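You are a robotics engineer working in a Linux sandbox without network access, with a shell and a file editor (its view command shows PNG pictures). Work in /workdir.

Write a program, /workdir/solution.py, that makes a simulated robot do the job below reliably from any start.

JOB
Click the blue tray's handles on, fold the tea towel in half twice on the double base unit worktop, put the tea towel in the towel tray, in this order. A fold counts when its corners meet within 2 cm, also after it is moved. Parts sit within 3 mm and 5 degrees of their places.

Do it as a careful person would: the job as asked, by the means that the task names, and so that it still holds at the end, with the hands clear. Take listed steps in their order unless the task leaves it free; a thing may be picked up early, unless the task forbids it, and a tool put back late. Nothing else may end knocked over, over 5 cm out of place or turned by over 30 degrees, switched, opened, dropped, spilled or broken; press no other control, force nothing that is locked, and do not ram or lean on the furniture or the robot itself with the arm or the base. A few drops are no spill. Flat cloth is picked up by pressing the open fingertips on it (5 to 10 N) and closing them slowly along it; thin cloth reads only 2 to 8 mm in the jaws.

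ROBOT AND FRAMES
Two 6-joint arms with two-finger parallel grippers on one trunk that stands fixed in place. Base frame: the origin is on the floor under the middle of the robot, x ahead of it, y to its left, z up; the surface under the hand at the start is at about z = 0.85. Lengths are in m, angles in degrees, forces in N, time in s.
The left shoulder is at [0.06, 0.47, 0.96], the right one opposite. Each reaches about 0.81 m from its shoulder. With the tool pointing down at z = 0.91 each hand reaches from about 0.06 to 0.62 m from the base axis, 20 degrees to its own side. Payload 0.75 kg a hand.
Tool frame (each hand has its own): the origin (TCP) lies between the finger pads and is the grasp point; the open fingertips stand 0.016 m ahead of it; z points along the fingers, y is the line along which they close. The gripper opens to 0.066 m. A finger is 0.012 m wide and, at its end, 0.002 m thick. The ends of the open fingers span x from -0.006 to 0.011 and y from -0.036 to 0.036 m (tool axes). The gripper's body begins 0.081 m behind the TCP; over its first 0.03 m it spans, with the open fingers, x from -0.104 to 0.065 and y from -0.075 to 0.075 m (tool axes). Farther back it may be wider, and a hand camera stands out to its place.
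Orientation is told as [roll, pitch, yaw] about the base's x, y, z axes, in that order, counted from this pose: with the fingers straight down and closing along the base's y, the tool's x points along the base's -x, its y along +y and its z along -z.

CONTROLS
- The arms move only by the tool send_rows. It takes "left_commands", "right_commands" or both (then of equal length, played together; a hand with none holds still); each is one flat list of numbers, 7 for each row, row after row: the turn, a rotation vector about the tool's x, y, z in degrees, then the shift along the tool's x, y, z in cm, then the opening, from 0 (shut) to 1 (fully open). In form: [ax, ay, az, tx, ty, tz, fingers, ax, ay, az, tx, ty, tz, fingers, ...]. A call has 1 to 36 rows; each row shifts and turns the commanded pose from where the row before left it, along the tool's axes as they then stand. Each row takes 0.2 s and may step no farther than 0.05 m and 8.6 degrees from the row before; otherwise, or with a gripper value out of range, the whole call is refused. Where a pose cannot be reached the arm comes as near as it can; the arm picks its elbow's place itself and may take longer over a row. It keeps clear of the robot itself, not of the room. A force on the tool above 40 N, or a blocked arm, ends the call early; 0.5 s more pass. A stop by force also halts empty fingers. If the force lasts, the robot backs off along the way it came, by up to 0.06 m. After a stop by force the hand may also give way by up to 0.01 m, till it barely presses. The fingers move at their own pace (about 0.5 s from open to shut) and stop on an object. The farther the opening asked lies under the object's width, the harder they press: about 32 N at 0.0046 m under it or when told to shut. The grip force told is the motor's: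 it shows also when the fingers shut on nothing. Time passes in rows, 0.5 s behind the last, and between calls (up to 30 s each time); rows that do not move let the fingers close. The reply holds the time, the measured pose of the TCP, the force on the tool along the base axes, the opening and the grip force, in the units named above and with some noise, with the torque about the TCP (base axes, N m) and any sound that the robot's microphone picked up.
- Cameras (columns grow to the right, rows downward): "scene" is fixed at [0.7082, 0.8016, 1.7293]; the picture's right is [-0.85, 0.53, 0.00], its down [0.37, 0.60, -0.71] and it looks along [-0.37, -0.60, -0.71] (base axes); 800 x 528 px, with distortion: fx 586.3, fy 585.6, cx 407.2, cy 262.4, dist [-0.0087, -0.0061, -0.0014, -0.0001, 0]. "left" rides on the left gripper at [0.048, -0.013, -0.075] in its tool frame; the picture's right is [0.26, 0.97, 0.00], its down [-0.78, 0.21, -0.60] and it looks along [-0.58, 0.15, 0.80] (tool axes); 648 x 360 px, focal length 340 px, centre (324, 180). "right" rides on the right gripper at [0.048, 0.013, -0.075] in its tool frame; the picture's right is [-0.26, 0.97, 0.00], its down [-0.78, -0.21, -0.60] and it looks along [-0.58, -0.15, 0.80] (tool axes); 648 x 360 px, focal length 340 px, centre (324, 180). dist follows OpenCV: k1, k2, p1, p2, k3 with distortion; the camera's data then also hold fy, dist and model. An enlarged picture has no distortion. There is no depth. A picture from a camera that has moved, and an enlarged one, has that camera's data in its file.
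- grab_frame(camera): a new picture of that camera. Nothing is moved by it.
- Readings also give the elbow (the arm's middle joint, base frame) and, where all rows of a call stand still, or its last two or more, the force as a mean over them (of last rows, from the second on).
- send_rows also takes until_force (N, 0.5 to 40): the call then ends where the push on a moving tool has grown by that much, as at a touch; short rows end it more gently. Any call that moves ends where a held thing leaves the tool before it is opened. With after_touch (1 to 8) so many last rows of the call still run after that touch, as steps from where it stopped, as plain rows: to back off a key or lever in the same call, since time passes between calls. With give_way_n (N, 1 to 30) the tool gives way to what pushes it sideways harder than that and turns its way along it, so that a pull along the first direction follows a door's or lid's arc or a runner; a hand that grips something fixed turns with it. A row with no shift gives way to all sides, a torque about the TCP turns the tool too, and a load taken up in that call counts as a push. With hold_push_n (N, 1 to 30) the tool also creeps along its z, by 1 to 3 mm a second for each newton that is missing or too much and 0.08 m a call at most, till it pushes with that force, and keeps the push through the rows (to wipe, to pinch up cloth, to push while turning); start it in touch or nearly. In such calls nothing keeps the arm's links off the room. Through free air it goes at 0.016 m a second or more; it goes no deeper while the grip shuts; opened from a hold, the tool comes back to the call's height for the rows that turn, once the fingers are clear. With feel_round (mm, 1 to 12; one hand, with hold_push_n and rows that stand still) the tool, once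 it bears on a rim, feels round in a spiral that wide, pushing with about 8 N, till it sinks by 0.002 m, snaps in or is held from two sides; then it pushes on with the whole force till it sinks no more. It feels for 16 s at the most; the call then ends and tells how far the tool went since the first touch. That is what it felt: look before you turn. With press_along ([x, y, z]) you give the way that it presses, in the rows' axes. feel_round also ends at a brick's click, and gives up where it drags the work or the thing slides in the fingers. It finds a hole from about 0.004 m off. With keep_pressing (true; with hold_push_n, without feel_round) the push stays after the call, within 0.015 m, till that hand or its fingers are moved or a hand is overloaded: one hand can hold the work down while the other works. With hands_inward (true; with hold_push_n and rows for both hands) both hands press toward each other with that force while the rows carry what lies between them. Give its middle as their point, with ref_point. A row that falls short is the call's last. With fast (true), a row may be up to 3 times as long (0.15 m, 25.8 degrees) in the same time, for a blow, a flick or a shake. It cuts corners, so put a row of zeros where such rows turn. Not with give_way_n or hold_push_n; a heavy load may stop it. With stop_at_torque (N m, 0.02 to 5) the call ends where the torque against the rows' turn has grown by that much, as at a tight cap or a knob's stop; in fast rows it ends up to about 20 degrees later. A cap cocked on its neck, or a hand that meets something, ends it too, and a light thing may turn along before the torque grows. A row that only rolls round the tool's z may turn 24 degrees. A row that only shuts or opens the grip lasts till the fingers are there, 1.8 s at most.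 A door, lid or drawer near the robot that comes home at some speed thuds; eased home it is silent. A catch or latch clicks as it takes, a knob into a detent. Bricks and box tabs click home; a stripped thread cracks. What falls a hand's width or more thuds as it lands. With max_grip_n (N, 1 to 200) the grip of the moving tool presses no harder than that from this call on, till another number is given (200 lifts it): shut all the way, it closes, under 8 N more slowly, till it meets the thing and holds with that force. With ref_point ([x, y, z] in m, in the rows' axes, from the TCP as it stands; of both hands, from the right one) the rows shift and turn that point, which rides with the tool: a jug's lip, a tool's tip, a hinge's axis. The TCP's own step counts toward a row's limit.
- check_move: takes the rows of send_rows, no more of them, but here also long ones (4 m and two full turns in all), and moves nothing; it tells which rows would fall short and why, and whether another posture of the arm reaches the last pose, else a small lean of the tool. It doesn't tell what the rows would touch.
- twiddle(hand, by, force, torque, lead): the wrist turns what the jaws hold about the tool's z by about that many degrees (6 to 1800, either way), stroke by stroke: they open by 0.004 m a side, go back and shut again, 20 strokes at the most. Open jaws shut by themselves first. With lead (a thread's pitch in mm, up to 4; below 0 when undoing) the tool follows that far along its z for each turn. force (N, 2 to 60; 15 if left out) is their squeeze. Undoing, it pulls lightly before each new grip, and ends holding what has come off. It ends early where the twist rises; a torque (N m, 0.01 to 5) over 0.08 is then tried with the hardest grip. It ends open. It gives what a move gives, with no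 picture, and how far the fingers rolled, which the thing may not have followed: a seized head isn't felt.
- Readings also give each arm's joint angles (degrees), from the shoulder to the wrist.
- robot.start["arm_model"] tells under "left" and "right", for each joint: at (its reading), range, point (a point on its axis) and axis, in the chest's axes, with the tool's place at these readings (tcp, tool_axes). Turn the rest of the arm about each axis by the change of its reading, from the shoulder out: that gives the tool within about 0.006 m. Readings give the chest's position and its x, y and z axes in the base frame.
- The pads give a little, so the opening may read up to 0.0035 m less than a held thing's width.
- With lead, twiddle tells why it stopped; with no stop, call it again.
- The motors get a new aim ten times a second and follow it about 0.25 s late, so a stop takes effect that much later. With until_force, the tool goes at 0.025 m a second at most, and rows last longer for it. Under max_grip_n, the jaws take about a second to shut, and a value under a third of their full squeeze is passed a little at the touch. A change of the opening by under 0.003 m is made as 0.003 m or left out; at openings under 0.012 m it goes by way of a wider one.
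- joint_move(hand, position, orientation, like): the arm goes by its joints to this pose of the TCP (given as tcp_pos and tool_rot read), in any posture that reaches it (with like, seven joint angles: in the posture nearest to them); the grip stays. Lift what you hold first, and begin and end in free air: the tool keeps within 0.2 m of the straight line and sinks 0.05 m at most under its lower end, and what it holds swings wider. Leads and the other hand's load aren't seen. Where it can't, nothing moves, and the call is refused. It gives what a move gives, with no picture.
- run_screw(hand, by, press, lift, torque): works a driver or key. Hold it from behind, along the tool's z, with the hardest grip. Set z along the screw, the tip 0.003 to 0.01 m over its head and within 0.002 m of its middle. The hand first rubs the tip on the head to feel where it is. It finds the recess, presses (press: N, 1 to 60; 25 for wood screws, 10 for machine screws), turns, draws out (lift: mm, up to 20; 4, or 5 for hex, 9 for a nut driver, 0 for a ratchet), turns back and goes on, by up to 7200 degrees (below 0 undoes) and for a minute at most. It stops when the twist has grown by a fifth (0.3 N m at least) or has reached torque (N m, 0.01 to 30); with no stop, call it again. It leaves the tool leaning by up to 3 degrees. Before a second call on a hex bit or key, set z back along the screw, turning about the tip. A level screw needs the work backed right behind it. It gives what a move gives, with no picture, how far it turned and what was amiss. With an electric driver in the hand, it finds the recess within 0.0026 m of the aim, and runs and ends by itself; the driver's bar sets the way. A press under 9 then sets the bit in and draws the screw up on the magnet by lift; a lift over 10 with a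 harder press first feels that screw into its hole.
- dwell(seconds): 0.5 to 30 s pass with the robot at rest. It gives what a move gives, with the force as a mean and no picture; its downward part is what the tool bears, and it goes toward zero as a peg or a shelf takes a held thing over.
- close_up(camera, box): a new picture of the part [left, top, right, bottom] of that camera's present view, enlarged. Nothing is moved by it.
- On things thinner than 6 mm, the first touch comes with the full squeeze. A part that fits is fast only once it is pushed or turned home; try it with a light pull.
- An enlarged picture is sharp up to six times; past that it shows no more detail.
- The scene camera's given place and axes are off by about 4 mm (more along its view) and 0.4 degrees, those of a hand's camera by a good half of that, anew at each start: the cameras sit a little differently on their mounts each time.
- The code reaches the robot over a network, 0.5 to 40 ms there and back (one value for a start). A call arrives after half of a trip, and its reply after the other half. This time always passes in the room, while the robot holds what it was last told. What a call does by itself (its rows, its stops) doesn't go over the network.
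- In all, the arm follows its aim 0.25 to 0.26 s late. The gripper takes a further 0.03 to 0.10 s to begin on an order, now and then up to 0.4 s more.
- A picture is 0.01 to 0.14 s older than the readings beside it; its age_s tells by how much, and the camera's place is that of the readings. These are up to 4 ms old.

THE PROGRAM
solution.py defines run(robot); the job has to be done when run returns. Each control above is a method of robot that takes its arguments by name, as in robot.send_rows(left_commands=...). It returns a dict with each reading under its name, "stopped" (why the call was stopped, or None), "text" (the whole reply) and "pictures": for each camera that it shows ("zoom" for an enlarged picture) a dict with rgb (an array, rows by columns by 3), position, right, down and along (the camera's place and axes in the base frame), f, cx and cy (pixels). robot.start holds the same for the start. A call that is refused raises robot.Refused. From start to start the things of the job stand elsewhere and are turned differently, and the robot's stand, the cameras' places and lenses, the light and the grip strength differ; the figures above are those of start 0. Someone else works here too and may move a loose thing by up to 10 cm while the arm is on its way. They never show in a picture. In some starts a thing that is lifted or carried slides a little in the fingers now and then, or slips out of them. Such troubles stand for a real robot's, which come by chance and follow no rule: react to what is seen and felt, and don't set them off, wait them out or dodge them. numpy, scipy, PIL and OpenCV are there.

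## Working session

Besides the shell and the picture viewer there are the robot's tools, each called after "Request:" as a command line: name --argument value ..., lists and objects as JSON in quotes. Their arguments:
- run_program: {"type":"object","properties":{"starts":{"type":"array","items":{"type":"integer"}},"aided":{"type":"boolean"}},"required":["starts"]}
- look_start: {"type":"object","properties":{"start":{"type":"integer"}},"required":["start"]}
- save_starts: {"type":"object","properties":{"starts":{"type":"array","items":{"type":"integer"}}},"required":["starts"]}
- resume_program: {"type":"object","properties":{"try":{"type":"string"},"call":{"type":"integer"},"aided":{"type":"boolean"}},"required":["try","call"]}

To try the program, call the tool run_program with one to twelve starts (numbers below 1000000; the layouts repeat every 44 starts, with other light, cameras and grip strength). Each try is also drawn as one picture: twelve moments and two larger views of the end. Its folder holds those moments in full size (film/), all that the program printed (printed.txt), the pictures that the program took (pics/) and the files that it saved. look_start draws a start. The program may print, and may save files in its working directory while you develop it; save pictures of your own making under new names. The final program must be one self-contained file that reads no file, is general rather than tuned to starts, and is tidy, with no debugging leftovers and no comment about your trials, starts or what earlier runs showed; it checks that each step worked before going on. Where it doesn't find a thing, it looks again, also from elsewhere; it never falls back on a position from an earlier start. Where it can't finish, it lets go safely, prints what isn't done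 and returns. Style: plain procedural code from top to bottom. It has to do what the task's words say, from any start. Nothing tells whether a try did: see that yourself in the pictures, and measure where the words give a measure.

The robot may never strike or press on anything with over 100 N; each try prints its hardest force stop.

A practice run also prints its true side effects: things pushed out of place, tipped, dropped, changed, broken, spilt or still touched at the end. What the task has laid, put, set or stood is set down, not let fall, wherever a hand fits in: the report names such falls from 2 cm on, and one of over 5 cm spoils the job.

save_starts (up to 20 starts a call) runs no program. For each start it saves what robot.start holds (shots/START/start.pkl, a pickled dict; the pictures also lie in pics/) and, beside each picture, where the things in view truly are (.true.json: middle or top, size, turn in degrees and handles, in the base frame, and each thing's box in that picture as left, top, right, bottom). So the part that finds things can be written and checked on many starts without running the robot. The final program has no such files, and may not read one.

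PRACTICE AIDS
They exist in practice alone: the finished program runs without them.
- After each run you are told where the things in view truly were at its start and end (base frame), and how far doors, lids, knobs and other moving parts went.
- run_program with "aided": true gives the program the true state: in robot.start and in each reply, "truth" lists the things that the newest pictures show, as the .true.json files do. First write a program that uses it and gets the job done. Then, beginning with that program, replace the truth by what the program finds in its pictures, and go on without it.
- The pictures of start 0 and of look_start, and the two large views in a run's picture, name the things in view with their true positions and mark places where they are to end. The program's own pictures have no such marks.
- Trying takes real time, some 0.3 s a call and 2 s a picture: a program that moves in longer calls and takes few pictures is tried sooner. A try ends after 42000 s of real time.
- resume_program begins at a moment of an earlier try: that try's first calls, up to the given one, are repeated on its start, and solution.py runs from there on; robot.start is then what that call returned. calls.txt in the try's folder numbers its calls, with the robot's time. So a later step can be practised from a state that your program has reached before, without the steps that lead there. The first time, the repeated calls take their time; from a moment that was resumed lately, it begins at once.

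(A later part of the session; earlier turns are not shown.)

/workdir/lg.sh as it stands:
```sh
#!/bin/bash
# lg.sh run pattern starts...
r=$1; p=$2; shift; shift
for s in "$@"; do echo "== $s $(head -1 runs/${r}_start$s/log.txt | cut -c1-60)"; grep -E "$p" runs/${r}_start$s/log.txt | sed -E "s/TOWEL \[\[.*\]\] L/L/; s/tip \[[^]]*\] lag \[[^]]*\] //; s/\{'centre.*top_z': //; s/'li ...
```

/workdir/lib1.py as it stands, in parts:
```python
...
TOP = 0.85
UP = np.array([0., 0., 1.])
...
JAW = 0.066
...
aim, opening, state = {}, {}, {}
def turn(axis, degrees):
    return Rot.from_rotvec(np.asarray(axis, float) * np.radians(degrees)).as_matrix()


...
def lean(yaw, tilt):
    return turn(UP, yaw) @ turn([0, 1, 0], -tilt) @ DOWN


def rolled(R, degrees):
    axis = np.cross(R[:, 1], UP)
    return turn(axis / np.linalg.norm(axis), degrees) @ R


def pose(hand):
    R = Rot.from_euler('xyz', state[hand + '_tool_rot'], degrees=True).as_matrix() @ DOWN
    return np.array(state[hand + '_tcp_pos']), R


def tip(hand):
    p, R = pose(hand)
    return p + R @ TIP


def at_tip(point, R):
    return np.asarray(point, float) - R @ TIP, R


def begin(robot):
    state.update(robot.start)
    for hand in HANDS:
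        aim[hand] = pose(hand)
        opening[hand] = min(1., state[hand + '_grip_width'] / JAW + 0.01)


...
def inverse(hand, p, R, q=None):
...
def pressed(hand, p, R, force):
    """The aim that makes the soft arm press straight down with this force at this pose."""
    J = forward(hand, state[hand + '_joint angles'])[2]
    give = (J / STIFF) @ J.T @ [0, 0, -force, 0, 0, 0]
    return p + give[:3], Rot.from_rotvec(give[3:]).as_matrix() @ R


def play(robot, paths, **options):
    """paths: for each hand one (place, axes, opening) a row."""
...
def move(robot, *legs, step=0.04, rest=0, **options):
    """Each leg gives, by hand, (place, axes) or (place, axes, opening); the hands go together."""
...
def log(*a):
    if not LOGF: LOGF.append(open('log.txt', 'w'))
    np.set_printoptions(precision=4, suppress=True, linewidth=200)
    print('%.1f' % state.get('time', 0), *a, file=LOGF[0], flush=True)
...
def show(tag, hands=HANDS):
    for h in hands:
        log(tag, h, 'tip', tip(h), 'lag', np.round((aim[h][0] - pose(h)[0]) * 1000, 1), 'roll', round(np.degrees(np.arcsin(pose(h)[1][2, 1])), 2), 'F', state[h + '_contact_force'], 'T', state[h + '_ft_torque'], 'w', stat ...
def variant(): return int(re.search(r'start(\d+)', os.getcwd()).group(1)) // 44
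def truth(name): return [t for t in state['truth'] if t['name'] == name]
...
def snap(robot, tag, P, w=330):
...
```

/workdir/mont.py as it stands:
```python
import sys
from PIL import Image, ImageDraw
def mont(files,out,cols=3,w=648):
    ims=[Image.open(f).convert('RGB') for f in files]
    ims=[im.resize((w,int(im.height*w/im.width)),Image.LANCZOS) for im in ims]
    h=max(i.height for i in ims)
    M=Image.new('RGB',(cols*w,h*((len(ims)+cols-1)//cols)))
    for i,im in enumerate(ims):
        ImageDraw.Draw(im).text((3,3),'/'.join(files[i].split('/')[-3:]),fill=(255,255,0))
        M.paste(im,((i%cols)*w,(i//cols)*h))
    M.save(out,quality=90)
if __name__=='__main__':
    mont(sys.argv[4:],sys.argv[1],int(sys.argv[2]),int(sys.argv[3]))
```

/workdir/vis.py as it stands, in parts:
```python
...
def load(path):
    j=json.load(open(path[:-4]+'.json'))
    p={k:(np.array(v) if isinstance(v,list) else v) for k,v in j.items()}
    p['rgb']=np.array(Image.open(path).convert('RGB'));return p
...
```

```bash
cd /workdir; ./lg.sh 012 "LEVEL|shut|FOLD|RESYNC|near|down TOWEL" 220 264 308; for s in 0 44 88 132; do echo; grep -E "press|want|probed|pinched TOWEL" runs/012_start$s/log.txt | head -5| sed -E 's/ L \[.*//' | cut -c1-170; done; python3 mont.py v/a.jpg 4 420 $(for s in 0 44 88; do ls runs/012_start$s/pics/*zoom.png | sed -n '2p;3p;4p;5p'; done)  $(for s in 264; do ls runs/012_start$s/pics/*zoom.png | sed -n '3p;4p;5p;7p'; done)
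```

```text
== 220 0.0 Z 0.03 A 0
5.8 LEVEL left roll -0.16 z0 0.8529
5.8 LEVEL right roll -0.99 z0 0.8573
15.3 shut left roll -0.36 F [-2.1, -0.7, 10.0] T [-0.04, 0.06, 0.05] w 0.0 25.7 
15.3 shut right roll -0.52 F [-0.9, 0.5, 7.5] T [0.09, -0.05, 0.02] w 0.0022 4.0 
23.9 near L [231. 137.  21.] R [-37.  18. -20.] max 269 0.901, 0.35}
24.9 down L [232. 137.  20.] R [-33.  10. -24.] max 270 0.899, 0.35}
28.9 FOLD1 L [227. 141.  25.] R [-34.  11. -22.] max 268 0.899, 0.35}
34.7 LEVEL left roll -3.46 z0 0.8528
44.1 shut left roll -3.57 F [1.8, -1.0, 8.8] T [-0.04, 0.04, 0.04] w 0.004 10.0 
49.3    RESYNC left None [-0.0139  0.1098  0.0544] 0.4 left hand out of reach, approached as far as the arm can: row 9 (row 9: the
51.2    RESYNC left None [-0.0009  0.0018 -0.0482] 0.3 left hand out of reach, approached as far as the arm can: row 2 (row 2: the
54.0 FOLD2 L [ 83. 106.   0.] R [ 45. 167.   6.] max 224 0.907, 0.28}
== 264 0.0 Z 0.03 B 0
5.7 LEVEL left roll 0.01 z0 0.8528
5.7 LEVEL right roll -0.99 z0 0.8573
10.2 shut left roll -0.09 F [-0.5, -1.0, 7.5] T [-0.11, -0.11, -0.08] w 0.0018 21.1 
10.2 shut right roll -0.86 F [-0.2, 1.1, 8.7] T [0.01, 0.01, 0.01] w 0.0018 20.5 
17.2 near L [ 25.  16. -15.] R [-35.   9.  -5.] max 368 0.882, 0.52}
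18.2 down L [24. 14.  0.] R [-33.   6.  -2.] max 366 0.872, 0.52}
22.0 FOLD1 L [39. 19. -2.] R [-34.   9.  -2.] max 368 0.87, 0.53}
27.6 LEVEL left roll -0.37 z0 0.8510
32.2 shut left roll -0.1 F [-0.4, 1.4, 11.1] T [0.09, 0.11, -0.01] w 0.0026 20.5 
38.3    RESYNC left None [0.0014 0.0174 0.0041] 0.3 left hand out of reach, approached as far as the arm can: row 14 (row 14: the 
40.3    RESYNC left None [-0.0003  0.0019 -0.063 ] 0.7 left hand out of reach, approached as far as the arm can: row 2 (row 2: the
43.3 FOLD2 L [71. 15.  0.] R [-31.  18.   0.] max 74 0.883, 0.29}
== 308 0.0 Z 0.022 C 0
5.9 LEVEL left roll -0.12 z0 0.8530
5.9 LEVEL right roll -0.79 z0 0.8572
14.7 shut left roll -0.18 F [-1.9, -0.1, 13.5] T [0.05, 0.08, 0.01] w 0.0 19.9 
14.7 shut right roll -0.35 F [-2.2, 0.6, 10.2] T [-0.02, 0.06, -0.01] w 0.0 2.2 
21.2    RESYNC left None [-0.0258  0.0094  0.0966] 1.0 right hand out of reach, approached as far as the arm can: row 5 (row 5: th
21.2    RESYNC right None [-0.0692  0.0101  0.0942] 1.2 right hand out of reach, approached as far as the arm can: row 5 (row 5: t
21.2 near L [296.  34.  -4.] R [296.  23.  -2.] max 474 0.858, 1.0}
22.5    RESYNC left None [-0.0156  0.0055  0.0964] 0.9 right hand out of reach, approached as far as the arm can: row 3 (row 3: th
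22.5    RESYNC right None [-0.0574  0.0104  0.1082] 0.6 right hand out of reach, approached as far as the arm can: row 3 (row 3: t
22.5 down L [296.  34.  -4.] R [296.  23.  -2.] max 474 0.858, 1.0}
23.6    RESYNC left None [-0.0022  0.0002 -0.0542] 1.2 right hand out of reach, approached as far as the arm can: row 2 (row 2: th
23.6    RESYNC right None [-0.0002 -0.0003 -0.0628] 0.4 right hand out of reach, approached as far as the arm can: row 2 (row 2: t
26.2 FOLD1 L [296.  34.  -4.] R [296.  23.  -2.] max 474 0.858, 1.0}
32.4 LEVEL left roll -0.11 z0 0.8508
38.2 shut left roll -0.1 F [-2.9, 2.5, 9.3] T [-0.03, -0.13, 0.01] w 0.0018 33.3 
43.4    RESYNC left None [-0.0193  0.1073  0.0557] 0.9 left hand out of reach, approached as far as the arm can: row 9 (row 9: the
45.7    RESYNC left None [-0.0014  0.0016 -0.0575] 0.4 left hand out of reach, approached as far as the arm can: row 2 (row 2: the
48.5 FOLD2 L [108. -97.  -4.] R [ 34. 133.   2.] max 200 0.922, 0.25}

7.1 probed TOWEL [[0.305, 0.292, 0.855], [0.312, -0.072, 0.854], [0.611, -0.083, 0.852], [0.605, 0.28, 0.851]]
9.9 press left tip [0.4561 0.2358 0.8512] lag [ -3.8   1.5 -12.2] roll 0.0 F [-0.4, 2.2, 14.5] T [0.09, 0.23, -0.06] w 0.0313 0.0 
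9.9 press right tip [ 0.46   -0.0272  0.8537] lag [ -3.7  -5.7 -15.3] roll -1.9 F [-0.2, -0.8, 10.1] T [-0.02, -0.19, -0.03] w 0.0394 0.1 
9.9 want {'left': array([0.4562, 0.236 , 0.851 ]), 'right': array([ 0.4598, -0.0275,  0.8532])}
26.8 pinched TOWEL [[0.315, 0.284, 0.855], [0.341, -0.08, 0.854], [0.594, -0.078, 0.852], [0.576, 0.286, 0.851]]

6.9 probed TOWEL [[0.304, 0.291, 0.855], [0.314, -0.073, 0.854], [0.613, -0.082, 0.852], [0.604, 0.282, 0.851]]
9.4 press left tip [0.4554 0.237  0.8515] lag [ -2.8   1.  -10.1] roll -0.2 F [0.0, 0.0, 8.0] T [0.03, 0.13, -0.04] w 0.0399 0.6 
9.4 press right tip [ 0.4595 -0.0262  0.854 ] lag [ -2.3  -6.5 -16.9] roll -1.47 F [-1.0, -0.3, 9.5] T [-0.05, -0.05, -0.03] w 0.0398 0.0 
9.4 want {'left': array([0.4562, 0.236 , 0.8513]), 'right': array([ 0.4598, -0.0275,  0.8535])}
11.8 pinched TOWEL [[0.313, 0.286, 0.855], [0.332, -0.079, 0.854], [0.61, -0.066, 0.852], [0.563, 0.295, 0.851]]

6.8 probed TOWEL [[0.305, 0.292, 0.855], [0.313, -0.073, 0.854], [0.612, -0.083, 0.852], [0.605, 0.281, 0.851]]
9.4 press left tip [0.4552 0.236  0.8513] lag [-2.5  3.2 -8.5] roll -0.3 F [-0.2, 0.9, 7.2] T [0.01, 0.09, -0.02] w 0.0252 0.1 
9.4 press right tip [ 0.4588 -0.027   0.8537] lag [ -1.7  -7.4 -15.7] roll -1.56 F [-0.5, 0.4, 11.8] T [0.01, -0.15, -0.05] w 0.0252 0.0 
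9.4 want {'left': array([0.4562, 0.236 , 0.8512]), 'right': array([ 0.4598, -0.0275,  0.8534])}
12.3 pinched TOWEL [[0.309, 0.278, 0.855], [0.338, -0.086, 0.854], [0.615, -0.059, 0.852], [0.547, 0.297, 0.851]]

6.7 probed TOWEL [[0.304, 0.291, 0.855], [0.313, -0.073, 0.854], [0.613, -0.082, 0.852], [0.604, 0.282, 0.851]]
9.2 press left tip [0.4561 0.2363 0.8512] lag [ -4.8   1.6 -11.5] roll -0.3 F [0.7, 1.0, 11.5] T [0.06, 0.18, -0.05] w 0.0255 0.3 
9.2 press right tip [ 0.4601 -0.0253  0.8537] lag [ -3.3  -8.1 -16.7] roll -1.38 F [0.0, 0.0, 11.7] T [0.01, -0.16, -0.06] w 0.0245 0.0 
9.2 want {'left': array([0.4562, 0.236 , 0.8511]), 'right': array([ 0.4598, -0.0275,  0.8533])}
11.6 pinched TOWEL [[0.309, 0.288, 0.855], [0.322, -0.076, 0.854], [0.62, -0.056, 0.852], [0.548, 0.299, 0.851]]
```

View /workdir/v/a.jpg

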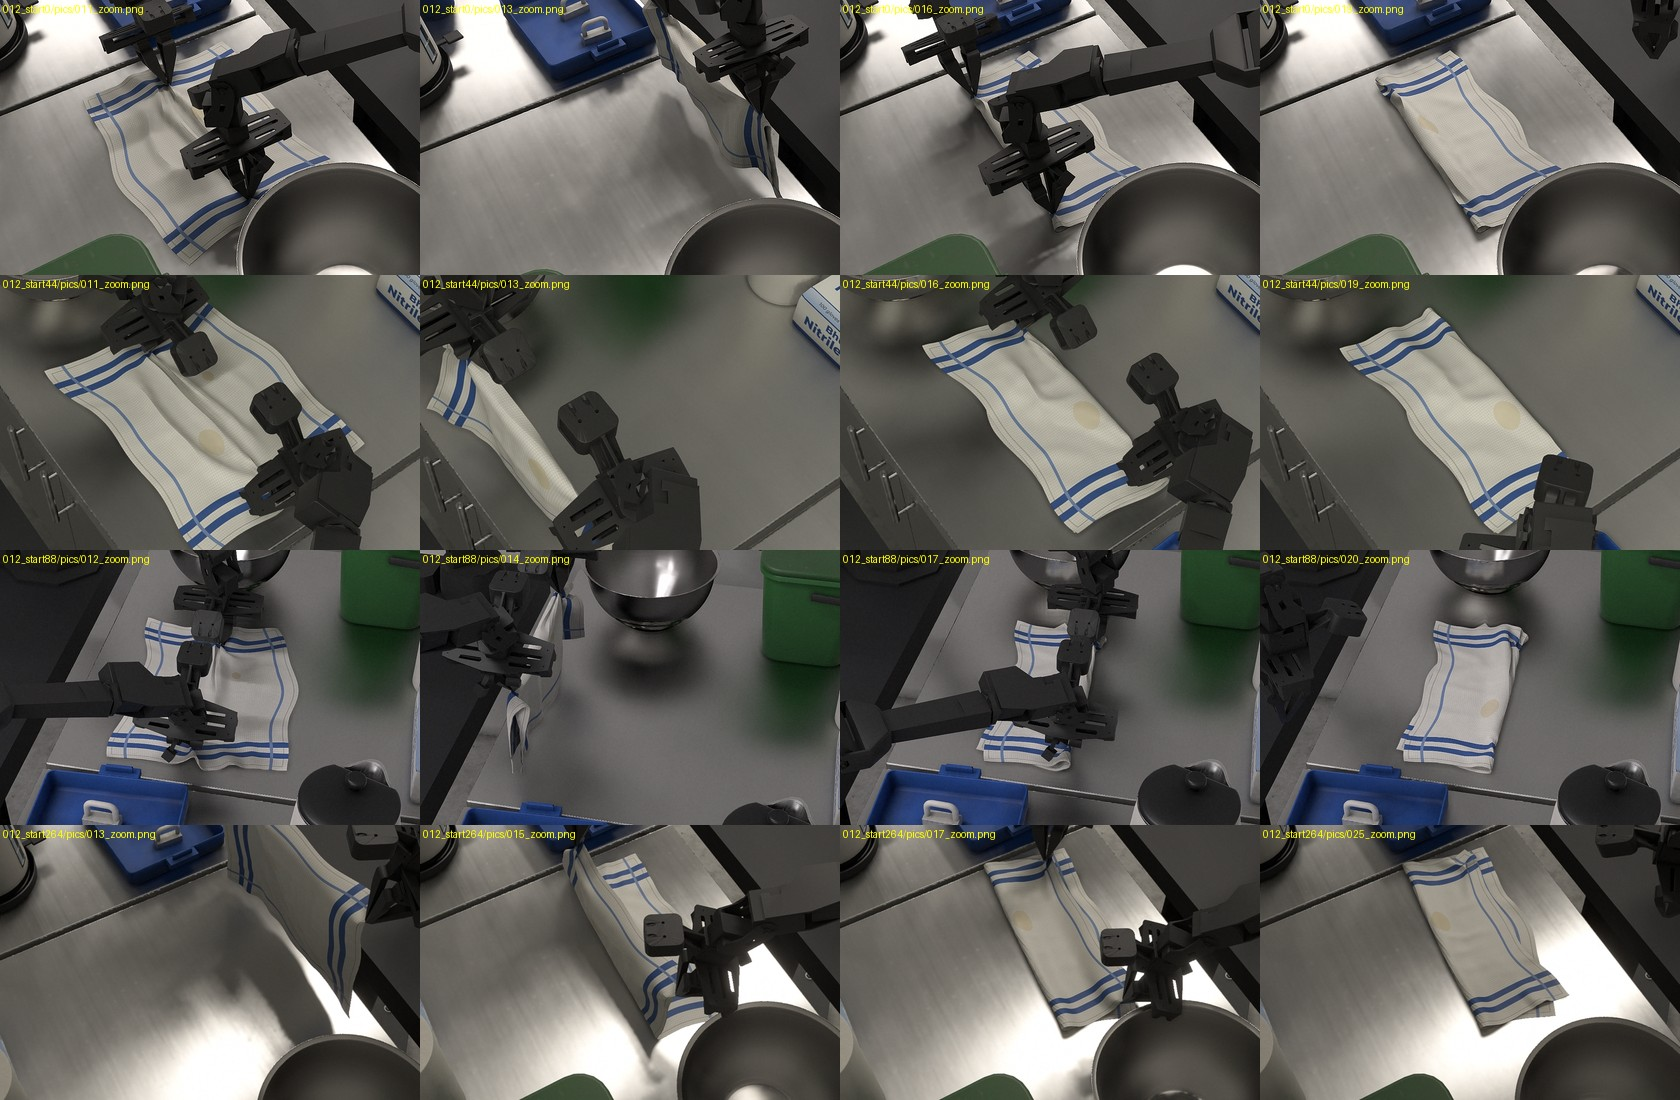

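```bash
cd /workdir; python3 mont.py v/a.jpg 2 800 $(for s in 88 132 ; do ls runs/012_start$s/pics/*zoom.png | sed -n '2p'; done) $(for s in 264 220 ; do ls runs/012_start$s/pics/*zoom.png | sed -n '2p'; done); for s in 220 264 308; do echo; grep -E "press|probed|pinched TOWEL" runs/012_start$s/log.txt | head -4| sed -E 's/ L \[.*//' | cut -c1-170; done; grep -E "^(28|29|3[0-3]|2[4-7])\.. (hover|press|slid|by|SLID)" runs/012_start176/log.txt | cut -c1-180
```

```text
5.8 probed TOWEL [[0.304, 0.29, 0.855], [0.313, -0.073, 0.854], [0.611, -0.084, 0.852], [0.605, 0.28, 0.851]]
8.4 press left tip [0.3299 0.2658 0.853 ] lag [-2.8  6.6 -9.7] roll -0.54 F [-1.0, 0.8, 10.5] T [-0.07, 0.14, -0.03] w 0.0304 0.0 
8.4 press right tip [ 0.3349 -0.0458  0.8578] lag [ -3.6  -7.9 -13.5] roll -0.6 F [-1.9, 0.6, 9.8] T [0.01, 0.14, -0.02] w 0.0295 0.0 
15.3 pinched TOWEL [[0.291, 0.264, 0.853], [0.331, -0.091, 0.858], [0.609, -0.083, 0.852], [0.583, 0.281, 0.851]]

5.7 probed TOWEL [[0.305, 0.29, 0.855], [0.312, -0.072, 0.854], [0.611, -0.084, 0.852], [0.605, 0.28, 0.851]]
8.0 press left tip [0.3295 0.2682 0.8533] lag [-5.   3.5 -9.9] roll -0.09 F [1.3, 1.1, 9.8] T [0.0, 0.15, -0.03] w 0.0295 0.1 
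8.0 press right tip [ 0.3348 -0.046   0.8575] lag [ -2.4  -5.8 -12.7] roll -0.95 F [-1.0, -0.5, 11.0] T [-0.05, 0.13, 0.04] w 0.0295 0.1 
10.2 pinched TOWEL [[0.292, 0.263, 0.856], [0.323, -0.089, 0.857], [0.609, -0.084, 0.852], [0.584, 0.28, 0.851]]

5.9 probed TOWEL [[0.305, 0.289, 0.855], [0.312, -0.072, 0.854], [0.611, -0.084, 0.852], [0.605, 0.28, 0.851]]
8.4 press left tip [0.3304 0.2679 0.8524] lag [ -4.2   3.  -10.3] roll 0.09 F [-3.3, 3.2, 14.7] T [-0.02, 0.18, -0.04] w 0.0221 0.0 
8.4 press right tip [ 0.334  -0.0458  0.8575] lag [ -0.9  -8.1 -14.4] roll -0.78 F [-1.7, -1.1, 11.0] T [0.04, 0.07, 0.05] w 0.0224 0.0 
14.7 pinched TOWEL [[0.29, 0.261, 0.854], [0.34, -0.094, 0.861], [0.617, -0.083, 0.852], [0.584, 0.28, 0.851]]
25.2 hover left tip [0.4371 0.2608 0.8742] lag [ -3.3   4.5 -10.3] roll 0.0 F [0.0, -1.8, 4.6] T [0.28, 0.05, 0.01] w 0.0 18.4 
26.4 press left tip [0.4345 0.2629 0.8524] lag [ -4.8   7.4 -12.2] roll 0.0 F [-0.5, -1.4, 10.4] T [0.28, 0.11, 0.02] w 0.0 18.4 
28.5 slid left tip [0.4142 0.2356 0.8523] lag [-12.4  -2.3 -12.1] roll 0.19 F [4.6, 0.9, 9.4] T [0.06, 0.06, -0.07] w 0.0 18.3 
28.5 by [-0.028 -0.037 -0.   ]
29.4 SLID TOWEL [[0.38, 0.293, 0.855], [0.383, -0.068, 0.854], [0.408, -0.103, 0.853], [0.358, 0.256, 0.852]] L [-22. -37.  -3.] R [ 25. -35.  -1.] max 397 {'centre': [0.454, 0.093
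30.5 hover left tip [0.4172 0.2557 0.8699] lag [-1.5  2.6 -6. ] roll -0.1 F [0.7, 0.1, 1.9] T [0.04, 0.05, 0.0] w 0.0 18.1 
31.4 press left tip [0.4158 0.2574 0.8526] lag [-2.5  4.1 -8. ] roll -0.1 F [-0.6, -1.1, 4.1] T [0.08, 0.12, 0.04] w 0.0 18.5 
32.5 slid left tip [0.407  0.2599 0.8525] lag [-8.6  1.5 -7.9] roll -0.1 F [5.3, -1.5, 6.3] T [0.03, 0.08, -0.02] w 0.0 17.6 
32.5 by [-0.015  0.     0.   ]
33.5 SLID TOWEL [[0.368, 0.294, 0.855], [0.386, -0.069, 0.854], [0.412, -0.103, 0.853], [0.348, 0.256, 0.852]] L [-20. -38.  -3.] R [ 26. -34.  -1.] max 399 {'centre': [0.449, 0.09
```

View /workdir/v/a.jpg

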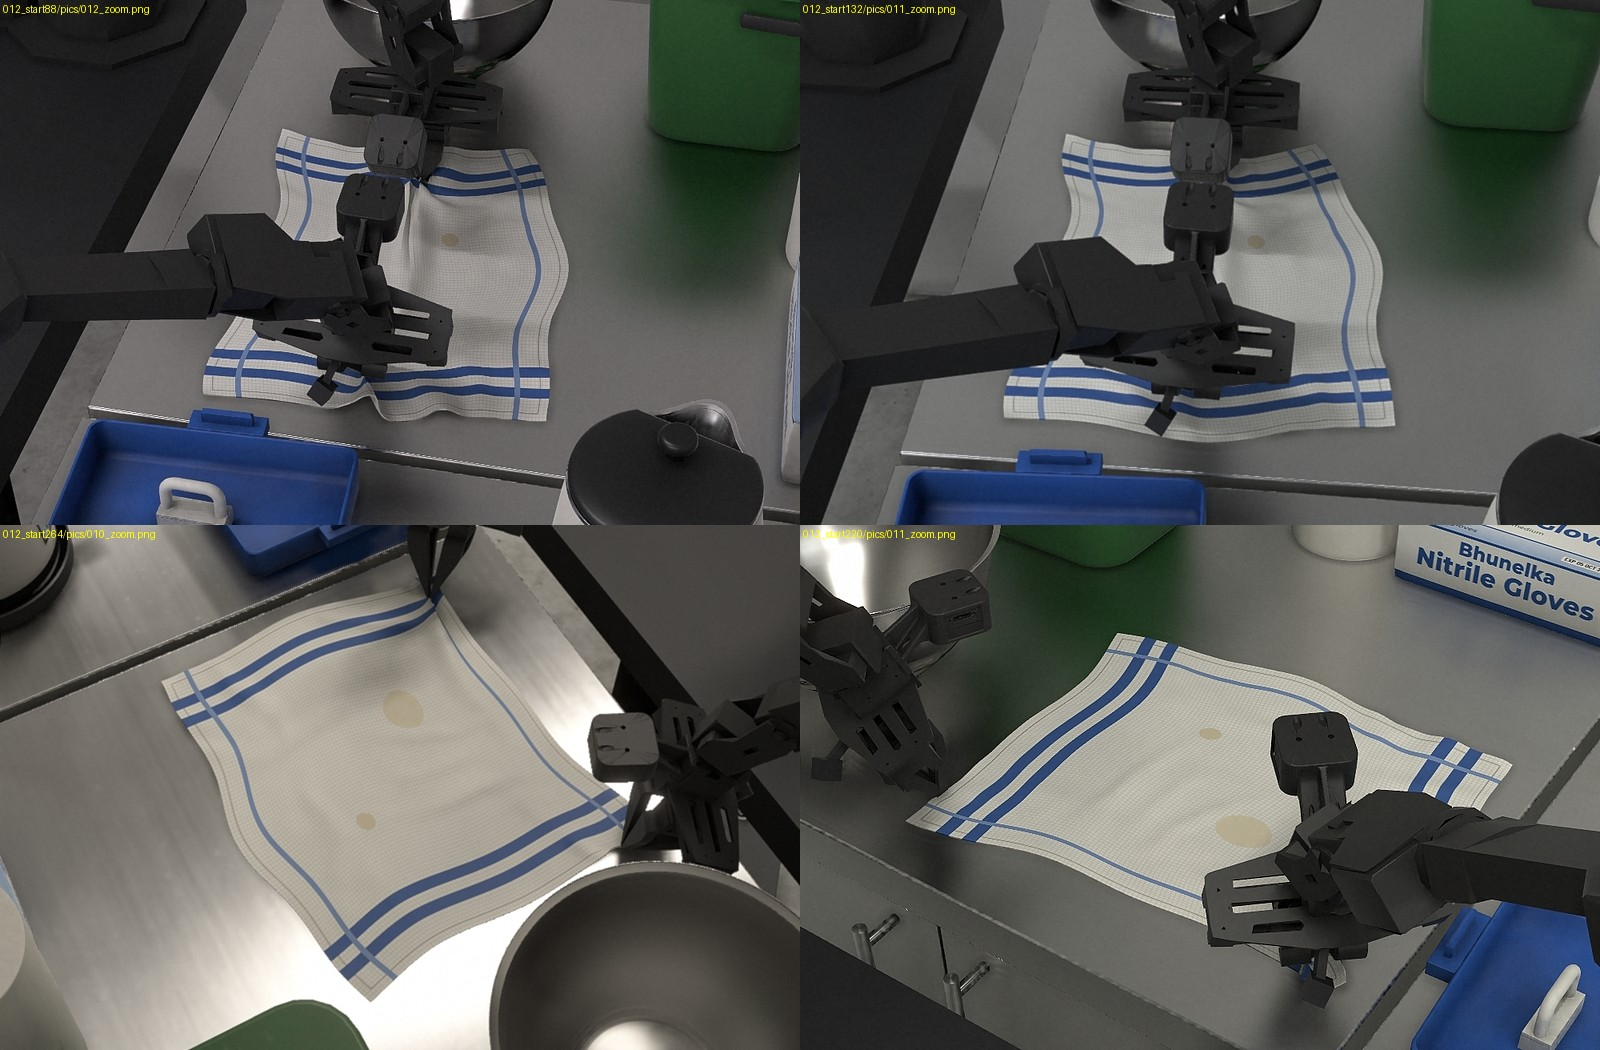

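```bash
cd /workdir; ls runs/012_start264/pics/ | grep png | tr '\n' ' '; python3 mont.py v/a.jpg 2 648 runs/012_start264/pics/01[89]_{left,right}.png runs/012_start264/pics/02[01]_{left,right}.png 2>/dev/null || python3 mont.py v/a.jpg 2 648 $(ls runs/012_start264/pics/*_{left,right}.png | grep -v 000_)
```

```text
000_left.png 000_right.png 000_scene.png 006_zoom.png 010_zoom.png 013_zoom.png 015_zoom.png 017_zoom.png 018_left.png 019_right.png 022_zoom.png 025_zoom.png 035_zoom.png 037_zoom.png 040_zoom.png 044_zoom.png 
```

View /workdir/v/a.jpg

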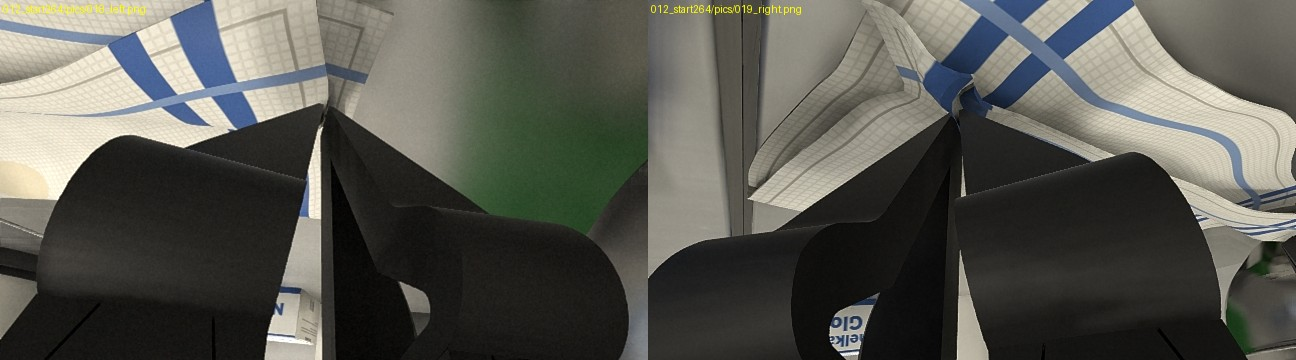

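```bash
cd /workdir; cat > lay.py <<'E'
import json,numpy as np,glob
def things(s):
    d={}
    for c in('left','right','scene'):
        for t in json.load(open(f'shots/{s}/pics/000_{c}.true.json'))['things']:
            if t['name']=='tray handle': d.setdefault('handles',{})[tuple(t['centre'])]=t
            else: d[t['name']]=t
    return d
if __name__=='__main__':
  for s in range(44):
    d=things(s);c=np.array(d['tea towel']['own_corners'])[:,:2];w=d['double base unit worktop']['top'];tr=d['towel tray']
    b=np.array([w[0]-0.168,w[1]+0.205])
    print(s,'wt',w[:2],'NL',c[0],'NR',c[1],'FR',c[2],'rFR %.2f'%np.linalg.norm(c[2]-[0.06,-0.47]),'edge %.3f %.3f'%(c[:2,0].min()-w[0]+0.34,c[1:3,1].min()-w[1]+0.346),'bowl',np.round(d['steel mixing bowl']['centre'][:2]-b,2) if 'steel mixing bowl' in d else '-','tray',tr['centre'][:2],tr['yaw'])
E
python3 lay.py | sed 's/\[ /[/g' | awk 'NR%2==1 || NR>36'
```

```text
0 wt [0.598, 0.235] NL [0.305 0.292] NR [0.31  -0.071] FR [0.611 -0.084] rFR 0.67 edge 0.047 0.027 bowl - tray [0.385, -0.274] -87.0
2 wt [0.598, 0.235] NL [0.317 0.294] NR [0.322 -0.069] FR [0.623 -0.081] rFR 0.68 edge 0.059 0.030 bowl [0. 0.] tray [0.377, -0.305] -98.0
4 wt [0.598, 0.235] NL [0.262 0.275] NR [0.283 -0.088] FR [0.584 -0.087] rFR 0.65 edge 0.004 0.023 bowl - tray [0.375, -0.277] -91.0
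6 wt [0.598, 0.235] NL [0.27  0.277] NR [0.309 -0.084] FR [0.609 -0.068] rFR 0.68 edge 0.012 0.027 bowl [0. 0.] tray [0.394, -0.27] -87.0
8 wt [0.598, 0.235] NL [0.278 0.273] NR [0.303 -0.09 ] FR [0.603 -0.086] rFR 0.67 edge 0.020 0.021 bowl - tray [0.384, -0.27] -99.0
10 wt [0.598, 0.235] NL [0.312 0.291] NR [0.314 -0.072] FR [0.614 -0.087] rFR 0.67 edge 0.054 0.024 bowl - tray [0.419, -0.266] -91.0
12 wt [0.598, 0.235] NL [0.311 0.291] NR [0.314 -0.072] FR [0.615 -0.086] rFR 0.67 edge 0.053 0.025 bowl [0. 0.] tray [0.386, -0.29] -87.0
14 wt [0.598, 0.285] NL [0.278 0.323] NR [0.303 -0.04 ] FR [0.603 -0.036] rFR 0.70 edge 0.020 0.021 bowl - tray [0.42, -0.204] 93.0
16 wt [0.598, 0.285] NL [0.268 0.337] NR [0.275 -0.026] FR [0.576 -0.037] rFR 0.67 edge 0.010 0.024 bowl [0. 0.] tray [0.389, -0.317] 98.0
18 wt [0.598, 0.235] NL [0.316 0.288] NR [0.333 -0.075] FR [0.633 -0.078] rFR 0.69 edge 0.058 0.033 bowl - tray [0.392, -0.287] -85.0
20 wt [0.598, 0.235] NL [0.301 0.295] NR [0.304 -0.068] FR [0.605 -0.082] rFR 0.67 edge 0.043 0.029 bowl - tray [0.388, -0.293] -95.0
22 wt [0.598, 0.235] NL [0.313 0.289] NR [0.313 -0.074] FR [0.613 -0.09 ] rFR 0.67 edge 0.055 0.021 bowl [0. 0.] tray [0.398, -0.34] -90.0
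24 wt [0.598, 0.235] NL [0.262 0.289] NR [0.275 -0.074] FR [0.576 -0.079] rFR 0.65 edge 0.004 0.032 bowl [0. 0.] tray [0.382, -0.271] -89.0
26 wt [0.598, 0.185] NL [0.249 0.208] NR [0.281 -0.154] FR [0.582 -0.143] rFR 0.62 edge -0.009 0.007 bowl [0. 0.] tray [0.402, -0.327] -88.0
28 wt [0.598, 0.235] NL [0.314 0.285] NR [0.343 -0.077] FR [0.643 -0.07 ] rFR 0.71 edge 0.056 0.034 bowl [0. 0.] tray [0.382, -0.298] -90.0
30 wt [0.598, 0.235] NL [0.259 0.29 ] NR [0.278 -0.073] FR [0.578 -0.074] rFR 0.65 edge 0.001 0.037 bowl - tray [0.382, -0.266] -92.0
32 wt [0.648, 0.135] NL [0.352 0.172] NR [0.369 -0.191] FR [0.67  -0.192] rFR 0.67 edge 0.044 0.019 bowl [0. 0.] tray [0.472, -0.364] -89.0
34 wt [0.598, 0.235] NL [0.312 0.274] NR [0.351 -0.087] FR [0.651 -0.072] rFR 0.71 edge 0.054 0.024 bowl [0. 0.] tray [0.388, -0.286] -88.0
36 wt [0.598, 0.235] NL [0.318 0.267] NR [0.349 -0.095] FR [0.649 -0.086] rFR 0.70 edge 0.060 0.016 bowl - tray [0.403, -0.295] -92.0
37 wt [0.598, 0.235] NL [0.315 0.294] NR [0.3   -0.069] FR [0.599 -0.097] rFR 0.66 edge 0.042 0.014 bowl - tray [0.376, -0.268] -89.0
38 wt [0.598, 0.235] NL [0.255 0.267] NR [0.302 -0.093] FR [0.602 -0.071] rFR 0.67 edge -0.003 0.018 bowl - tray [0.381, -0.295] -91.0
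39 wt [0.598, 0.185] NL [0.278 0.223] NR [0.303 -0.14 ] FR [0.603 -0.136] rFR 0.64 edge 0.020 0.021 bowl [0. 0.] tray [0.422, -0.287] 171.0
40 wt [0.648, 0.135] NL [0.362 0.192] NR [0.371 -0.171] FR [0.672 -0.18 ] rFR 0.68 edge 0.054 0.031 bowl [0. 0.] tray [0.429, -0.411] -89.0
41 wt [0.648, 0.235] NL [0.355 0.275] NR [0.37  -0.088] FR [0.67  -0.093] rFR 0.72 edge 0.047 0.018 bowl - tray [0.429, -0.327] 82.0
42 wt [0.598, 0.185] NL [0.303 0.231] NR [0.338 -0.131] FR [0.638 -0.118] rFR 0.68 edge 0.045 0.030 bowl [0. 0.] tray [0.388, -0.36] -92.0
43 wt [0.648, 0.185] NL [0.344 0.232] NR [0.383 -0.129] FR [0.683 -0.113] rFR 0.72 edge 0.036 0.032 bowl [0. 0.] tray [0.434, -0.355] -92.0
```

```bash
cd /workdir; python3 lay.py | awk '{for(i=1;i<=NF;i++) if($i=="rFR") print $(i+1), $1}' | sort -n | tail -8 | tr '\n' ';'; python3 lay.py | sed 's/\[ /[/g' | awk 'NR%2==0 && NR<37' | cut -c1-200 | sed -E 's/NL.*FR \[/FR [/' | head -20
```

```text
0.71 34;0.71 5;0.71 9;0.72 19;0.72 33;0.72 41;0.72 43;0.74 11;1 wt [0.598, 0.235] FR [0.577 -0.086] rFR 0.64 edge -0.006 0.021 bowl - tray [0.4, -0.301] -88.0
3 wt [0.598, 0.235] FR [0.632 -0.063] rFR 0.70 edge 0.029 0.027 bowl - tray [0.404, -0.266] -91.0
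5 wt [0.598, 0.235] FR [0.644 -0.064] rFR 0.71 edge 0.029 0.014 bowl - tray [0.381, -0.292] -91.0
7 wt [0.648, 0.135] FR [0.641 -0.166] rFR 0.66 edge 0.006 0.040 bowl [0. 0.] tray [0.45, -0.37] -90.0
9 wt [0.598, 0.235] FR [0.652 -0.072] rFR 0.71 edge 0.059 0.025 bowl [0. 0.] tray [0.384, -0.285] -86.0
11 wt [0.648, 0.185] FR [0.715 -0.128] rFR 0.74 edge 0.071 0.020 bowl [0. 0.] tray [0.437, -0.336] -83.0
13 wt [0.648, 0.185] FR [0.674 -0.14 ] rFR 0.70 edge 0.040 0.016 bowl [0. 0.] tray [0.452, -0.347] -88.0
15 wt [0.598, 0.185] FR [0.636 -0.125] rFR 0.67 edge 0.033 0.014 bowl [0. 0.] tray [0.39, -0.334] -96.0
17 wt [0.598, 0.235] FR [0.612 -0.094] rFR 0.67 edge 0.048 0.017 bowl [0. 0.] tray [0.399, -0.309] -87.0
19 wt [0.648, 0.235] FR [0.676 -0.09 ] rFR 0.72 edge 0.044 0.018 bowl - tray [0.451, -0.293] -89.0
21 wt [0.598, 0.185] FR [0.586 -0.138] rFR 0.62 edge 0.027 0.023 bowl [0. 0.] tray [0.382, -0.345] -93.0
23 wt [0.598, 0.235] FR [0.615 -0.065] rFR 0.69 edge 0.023 0.035 bowl [0. 0.] tray [0.369, -0.27] 172.0
25 wt [0.598, 0.235] FR [0.603 -0.086] rFR 0.67 edge 0.020 0.021 bowl - tray [0.397, -0.262] -179.0
27 wt [0.648, 0.185] FR [0.642 -0.124] rFR 0.68 edge -0.009 0.019 bowl [0. 0.] tray [0.437, -0.371] -84.0
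29 wt [0.598, 0.135] FR [0.595 -0.173] rFR 0.61 edge 0.015 0.037 bowl [0. 0.] tray [0.378, -0.387] -92.0
31 wt [0.598, 0.185] FR [0.634 -0.115] rFR 0.67 edge 0.021 0.017 bowl [0. 0.] tray [0.385, -0.328] -90.0
33 wt [0.648, 0.135] FR [0.723 -0.178] rFR 0.72 edge 0.082 0.022 bowl [0. 0.] tray [0.447, -0.378] -93.0
35 wt [0.598, 0.235] FR [0.629 -0.095] rFR 0.68 edge 0.044 0.009 bowl - tray [0.434, -0.261] 0.0
```

```bash
cd /workdir; cat > exp.py <<'E'

def level(robot, spots):
    hands = list(spots)
    move(robot, {h: (*at_tip(P + 0.04 * UP, rolled(R, 5)), 1.) for h, (P, R) in spots.items()}, {h: at_tip(P + 0.028 * UP, rolled(R, 5)) for h, (P, R) in spots.items()}, {h: at_tip(P + 0.016 * UP, rolled(R, 5)) for h, (P, R) in spots.items()})
    lag = {h: (aim[h][0] - pose(h)[0]) for h in hands}
    z, rl = {h: [] for h in hands}, {h: [] for h in hands}
    for a in (5, -5):
        move(robot, {h: pressed(h, *at_tip(P + 0.004 * UP + lag[h], rolled(R, a)), 4) for h, (P, R) in spots.items()}, step=0.012)
        show('probe', hands)
        for h in hands:
            z[h].append(tip(h)[2]); rl[h].append(pose(h)[1][2, 1])
    out = {}
    for h, (P, R) in spots.items():
        s = (rl[h][0] + rl[h][1]) / 2 - (z[h][0] - z[h][1]) / (2 * 0.034)
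        z0 = z[h][0] - 0.034 * (rl[h][0] - s)
        out[h] = np.degrees(s), z0
        log('LEVEL', h, 'roll %.2f z0 %.4f' % out[h])
    return out


def pinch(robot, spots, lev, width, inward, force=7):
    g = width / JAW; hands = list(spots)
    T = {h: (np.r_[P[:2], lev[h][1]], rolled(R, lev[h][0])) for h, (P, R) in spots.items()}
    move(robot, {h: at_tip(tip(h) + 0.03 * UP, R) for h, (P, R) in T.items()}, {h: at_tip(P + 0.035 * UP, R) for h, (P, R) in T.items()}, {h: (*at_tip(P + 0.034 * UP, R), g) for h, (P, R) in T.items()}, {h: at_tip(P + 0.022 * UP, R) for h, (P, R) in T.items()}, {h: at_tip(P + 0.010 * UP, R) for h, (P, R) in T.items()})
    lag = {h: (aim[h][0] - pose(h)[0], aim[h][1] @ pose(h)[1].T) for h in hands}
    move(robot, {h: pressed(h, at_tip(P, R)[0] + lag[h][0], lag[h][1] @ R, force) for h, (P, R) in T.items()}, step=0.012)
    show('press', hands); log('want', {h: T[h][0] for h in hands})
    for h in hands: robot.grab_frame(camera=h)
    play(robot, {h: [(aim[h][0] + inward[h] * width / 2 * s, aim[h][1], x) for s, x in ((0.3, g), (0.65, 0.), (1, 0.), (1, 0.), (1, 0.))] for h in hands}, max_grip_n=20)
    show('shut', hands)
    for h in hands: robot.grab_frame(camera=h)
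    return T


def unit(v):
    v = v * [1, 1, 0]
    return v / np.linalg.norm(v)


def flat(p): return np.r_[p[:2], TOP]


def park(robot):
    move(robot, {'left': at_tip([0.25, 0.28, 1.08], lean(-40, 0)), 'right': at_tip([0.28, -0.22, 1.05], lean(40, 0))})


def carry(robot, T, goal, height, mid, tag):
    legs = []
    for s in np.linspace(0, 1, 13)[1:]:
        leg = {}
        for h in T:
            P, R = tip(h), T[h][1]; Q, RQ = goal[h]
            e = 0.5 - 0.5 * np.cos(np.pi * s); e = 0.5 * (e + s)
            Ri = R @ Rot.from_rotvec(Rot.from_matrix(R.T @ RQ).as_rotvec() * np.clip((e - 0.15) / 0.7, 0, 1)).as_matrix()
            leg[h] = at_tip(P + (Q - P) * e + (height * np.sin(np.pi * s) + 0.012 * s) * UP, Ri)
        legs.append(leg)
    move(robot, *legs[:6]); snap(robot, 'mid' + tag, mid + 0.04 * UP)
    move(robot, *legs[6:])
    lag = {h: (aim[h][0] - pose(h)[0]) for h in T}
    move(robot, {h: (at_tip(*goal[h])[0] + lag[h], goal[h][1]) for h in T}, step=0.008)
    show('down' + tag, list(T)); log('want', {h: goal[h][0] for h in T}); snap(robot, 'down' + tag, mid)
    move(robot, {h: (*aim[h], 0.3) for h in T}, {h: (aim[h][0] + 0.002 * UP, aim[h][1], 0.3) for h in T}, {h: (aim[h][0] - 0.03 * aim[h][1][:, 2], aim[h][1], 0.3) for h in T}, {h: (aim[h][0] - 0.03 * aim[h][1][:, 2] + 0.07 * UP, aim[h][1], 0.3) for h in T}, step=0.02)
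    park(robot)
    return snap(robot, 'FOLD' + tag, mid)


def run(robot):
    begin(robot); v = variant() % 8
    outer, inner, spin, pitch, outer2, inner2 = [(-6, 30, 90, 35, -8, 30), (10, 35, 90, 35, 10, 35), (-6, 42, 90, 35, -8, 42), (8, 42, 90, 35, 8, 42),
                                 (-6, 30, 0, 20, -8, 22), (10, 35, 0, 20, -8, 36), (-6, 30, 45, 50, -8, 30), (-6, 22, 90, 35, -8, 50)][v]
    log(outer, inner, spin, pitch, outer2, inner2); outer /= 1000; inner /= 1000; outer2 /= 1000; inner2 /= 1000
    c = np.array(truth('tea towel')[0]['own_corners']); mid = c.mean(0)
    u = unit(c[0] - c[1] + c[3] - c[2]); n = np.cross(u, UP); yaw = np.degrees(np.arctan2(n[1], n[0]))
    inward = {'left': unit(-n - u), 'right': unit(u - n)}
    pick = {'left': c[3], 'right': c[2]}
    spots = {h: (flat(pick[h]) + inward[h] * (outer + inner) / 2, lean(yaw + a, t)) for h, a, t in (('left', -45, 20), ('right', 45, 38))}
    move(robot, {h: at_tip(P + 0.18 * UP - 0.12 * n, R) for h, (P, R) in spots.items()}, {h: at_tip(P + 0.07 * UP - 0.01 * n, R) for h, (P, R) in spots.items()})
    lev = level(robot, spots)
    T = pinch(robot, spots, lev, inner - outer, inward)
    c1 = snap(robot, 'pinched', mid)
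    goal = {h: (flat(c1[i]) + unit(n + s * u) * inner + 0.006 * UP, turn(u, -pitch) @ lean(yaw + s * (45 + spin), 0)) for h, i, s in (('left', 0, -1), ('right', 1, 1))}
    c = carry(robot, T, goal, 0.10, mid, '1')
    h = 'left'
    u = unit(c[0] - c[1] + c[3] - c[2]); n = np.cross(u, UP); yaw = np.degrees(np.arctan2(n[1], n[0]))
    A, B = flat(c[0] + c[3]) * [.5, .5, 1], flat(c[1] + c[2]) * [.5, .5, 1]
    shift = -0.05 * u
    spots = {h: (A + 0.06 * n - u * (outer2 + inner2) / 2, lean(yaw, 30))}
    move(robot, {h: at_tip(spots[h][0] + 0.14 * UP - 0.05 * n - 0.03 * u, spots[h][1])}, {h: at_tip(spots[h][0] + 0.05 * UP - 0.05 * u, spots[h][1])})
    lev = level(robot, {h: (spots[h][0] - 0.05 * u, spots[h][1])})
    T = pinch(robot, spots, lev, inner2 - outer2, {h: -u})
    c1 = snap(robot, 'pinched2', mid)
    B = flat(c1[1] + c1[2]) * [.5, .5, 1]
    carry(robot, T, {h: (B + 0.06 * n + u * inner2 + 0.009 * UP, lean(yaw, 30))}, 0.12, mid - 0.07 * n, '2')
E
cat lib1.py exp.py > solution.py; cat > dry.py <<'E'
"""Kinematic dry run: no physics, checks reach and row limits."""
import pickle,sys,os,json,numpy as np,importlib
from scipy.spatial.transform import Rotation as Rot
import lay
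class Refused(Exception): pass
class Dry:
    Refused=Refused
    def __init__(s,start,S):
        s.S=S;s.start=pickle.load(open(f'/workdir/shots/{start%44}/start.pkl','rb'));os.chdir('/workdir');s.start['truth']=list(v for k,v in lay.things(start%44).items() if k!='handles')+list(lay.things(start%44).get('handles',{}).values())
        s.r={k:v for k,v in s.start.items() if k not in('pictures',)};s.r['stopped']=None;s.r['text']='';s.n=0
    def send_rows(s,**k):
        S=s.S;s.n+=1;s.r['text']=''
        for h in S.HANDS:
            if h+'_commands' not in k: continue
            p=np.array(s.r[h+'_tcp_pos']);R=Rot.from_euler('xyz',s.r[h+'_tool_rot'],degrees=True).as_matrix()@S.DOWN;q=s.r[h+'_joint angles']
            rows=np.reshape(k[h+'_commands'],(-1,7));assert len(rows)<=36
            for i,row in enumerate(rows):
                if np.linalg.norm(row[:3])>8.6 or np.linalg.norm(row[3:6])>5 or not 0<=row[6]<=1: print('ROW LIMIT',s.n,h,row)
                p=p+R@row[3:6]/100;R=R@Rot.from_rotvec(row[:3],degrees=True).as_matrix()
                q2=S.inverse(h,p,R,q)
                if q2 is None or q2[3]>168: print('UNREACHABLE call',s.n,h,'row',i,p.round(3),None if q2 is None else q2.round(0))
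                else: q=q2
            s.r[h+'_tcp_pos']=list(p);s.r[h+'_tool_rot']=list(Rot.from_matrix(R@S.DOWN).as_euler('xyz',degrees=True));s.r[h+'_joint angles']=list(q)
        s.r['time']+=0.5+0.2*len(rows)
        return dict(s.r)
    def grab_frame(s,**k): return dict(s.r,pictures=s.start['pictures'])
    def close_up(s,**k): return dict(s.r,pictures=s.start['pictures'])
if __name__=='__main__':
    for st in map(int,sys.argv[1:]):
        import solution;importlib.reload(solution);rb=Dry(st,solution)
        os.makedirs(f'/tmp/d_start{st}',exist_ok=True);os.chdir(f'/tmp/d_start{st}');print('--',st);solution.run(rb);print('calls',rb.n,'t',rb.r['time'])
E
python3 dry.py 0 176 264 2>&1 | tail -30; python3 -c "
import pickle;d=pickle.load(open('/workdir/shots/0/start.pkl','rb'));print(d['arm_model']['left']['range'])"
```

```text
UNREACHABLE call 21 left row 4 [ 0.516 -0.039  0.916] None
UNREACHABLE call 21 left row 5 [ 0.517 -0.055  0.887] None
UNREACHABLE call 22 left row 0 [ 0.517 -0.055  0.881] None
UNREACHABLE call 22 left row 1 [ 0.517 -0.055  0.875] None
UNREACHABLE call 23 left row 0 [ 0.517 -0.055  0.875] None
UNREACHABLE call 23 left row 1 [ 0.517 -0.055  0.877] None
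UNREACHABLE call 23 left row 2 [ 0.509 -0.055  0.889] None
UNREACHABLE call 23 left row 3 [ 0.502 -0.055  0.901] None
UNREACHABLE call 23 left row 4 [ 0.502 -0.055  0.919] None
UNREACHABLE call 23 left row 5 [ 0.502 -0.055  0.936] None
UNREACHABLE call 23 left row 6 [ 0.502 -0.055  0.954] None
UNREACHABLE call 23 left row 7 [ 0.502 -0.055  0.971] None
UNREACHABLE call 24 left row 0 [ 0.479 -0.025  0.983] None
calls 24 t 36.4
-- 264
UNREACHABLE call 21 left row 3 [ 0.515 -0.011  0.943] None
UNREACHABLE call 21 left row 4 [ 0.516 -0.031  0.916] None
UNREACHABLE call 21 left row 5 [ 0.516 -0.047  0.887] None
UNREACHABLE call 22 left row 0 [ 0.516 -0.047  0.881] None
UNREACHABLE call 22 left row 1 [ 0.516 -0.047  0.875] None
UNREACHABLE call 23 left row 0 [ 0.516 -0.047  0.875] None
UNREACHABLE call 23 left row 1 [ 0.516 -0.047  0.877] None
UNREACHABLE call 23 left row 2 [ 0.509 -0.047  0.889] None
UNREACHABLE call 23 left row 3 [ 0.501 -0.047  0.901] None
UNREACHABLE call 23 left row 4 [ 0.501 -0.047  0.919] None
UNREACHABLE call 23 left row 5 [ 0.501 -0.047  0.936] None
UNREACHABLE call 23 left row 6 [ 0.501 -0.047  0.954] None
UNREACHABLE call 23 left row 7 [ 0.501 -0.047  0.971] None
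UNREACHABLE call 24 left row 0 [ 0.479 -0.018  0.983] None
calls 24 t 38.6
[[-175.0, 175.0], [-104.0, 70.0], [0.0, 0.0], [2.0, 178.0], [-175.0, 175.0], [-105.0, 126.0], [-175.0, 175.0]]
```

```bash
cd /workdir; python3 dry.py 0 176 264 2>&1 | grep -E "^--|call ([0-9]|1[0-3]) |LIMIT" | head
```

```text
-- 0
-- 176
-- 264
```

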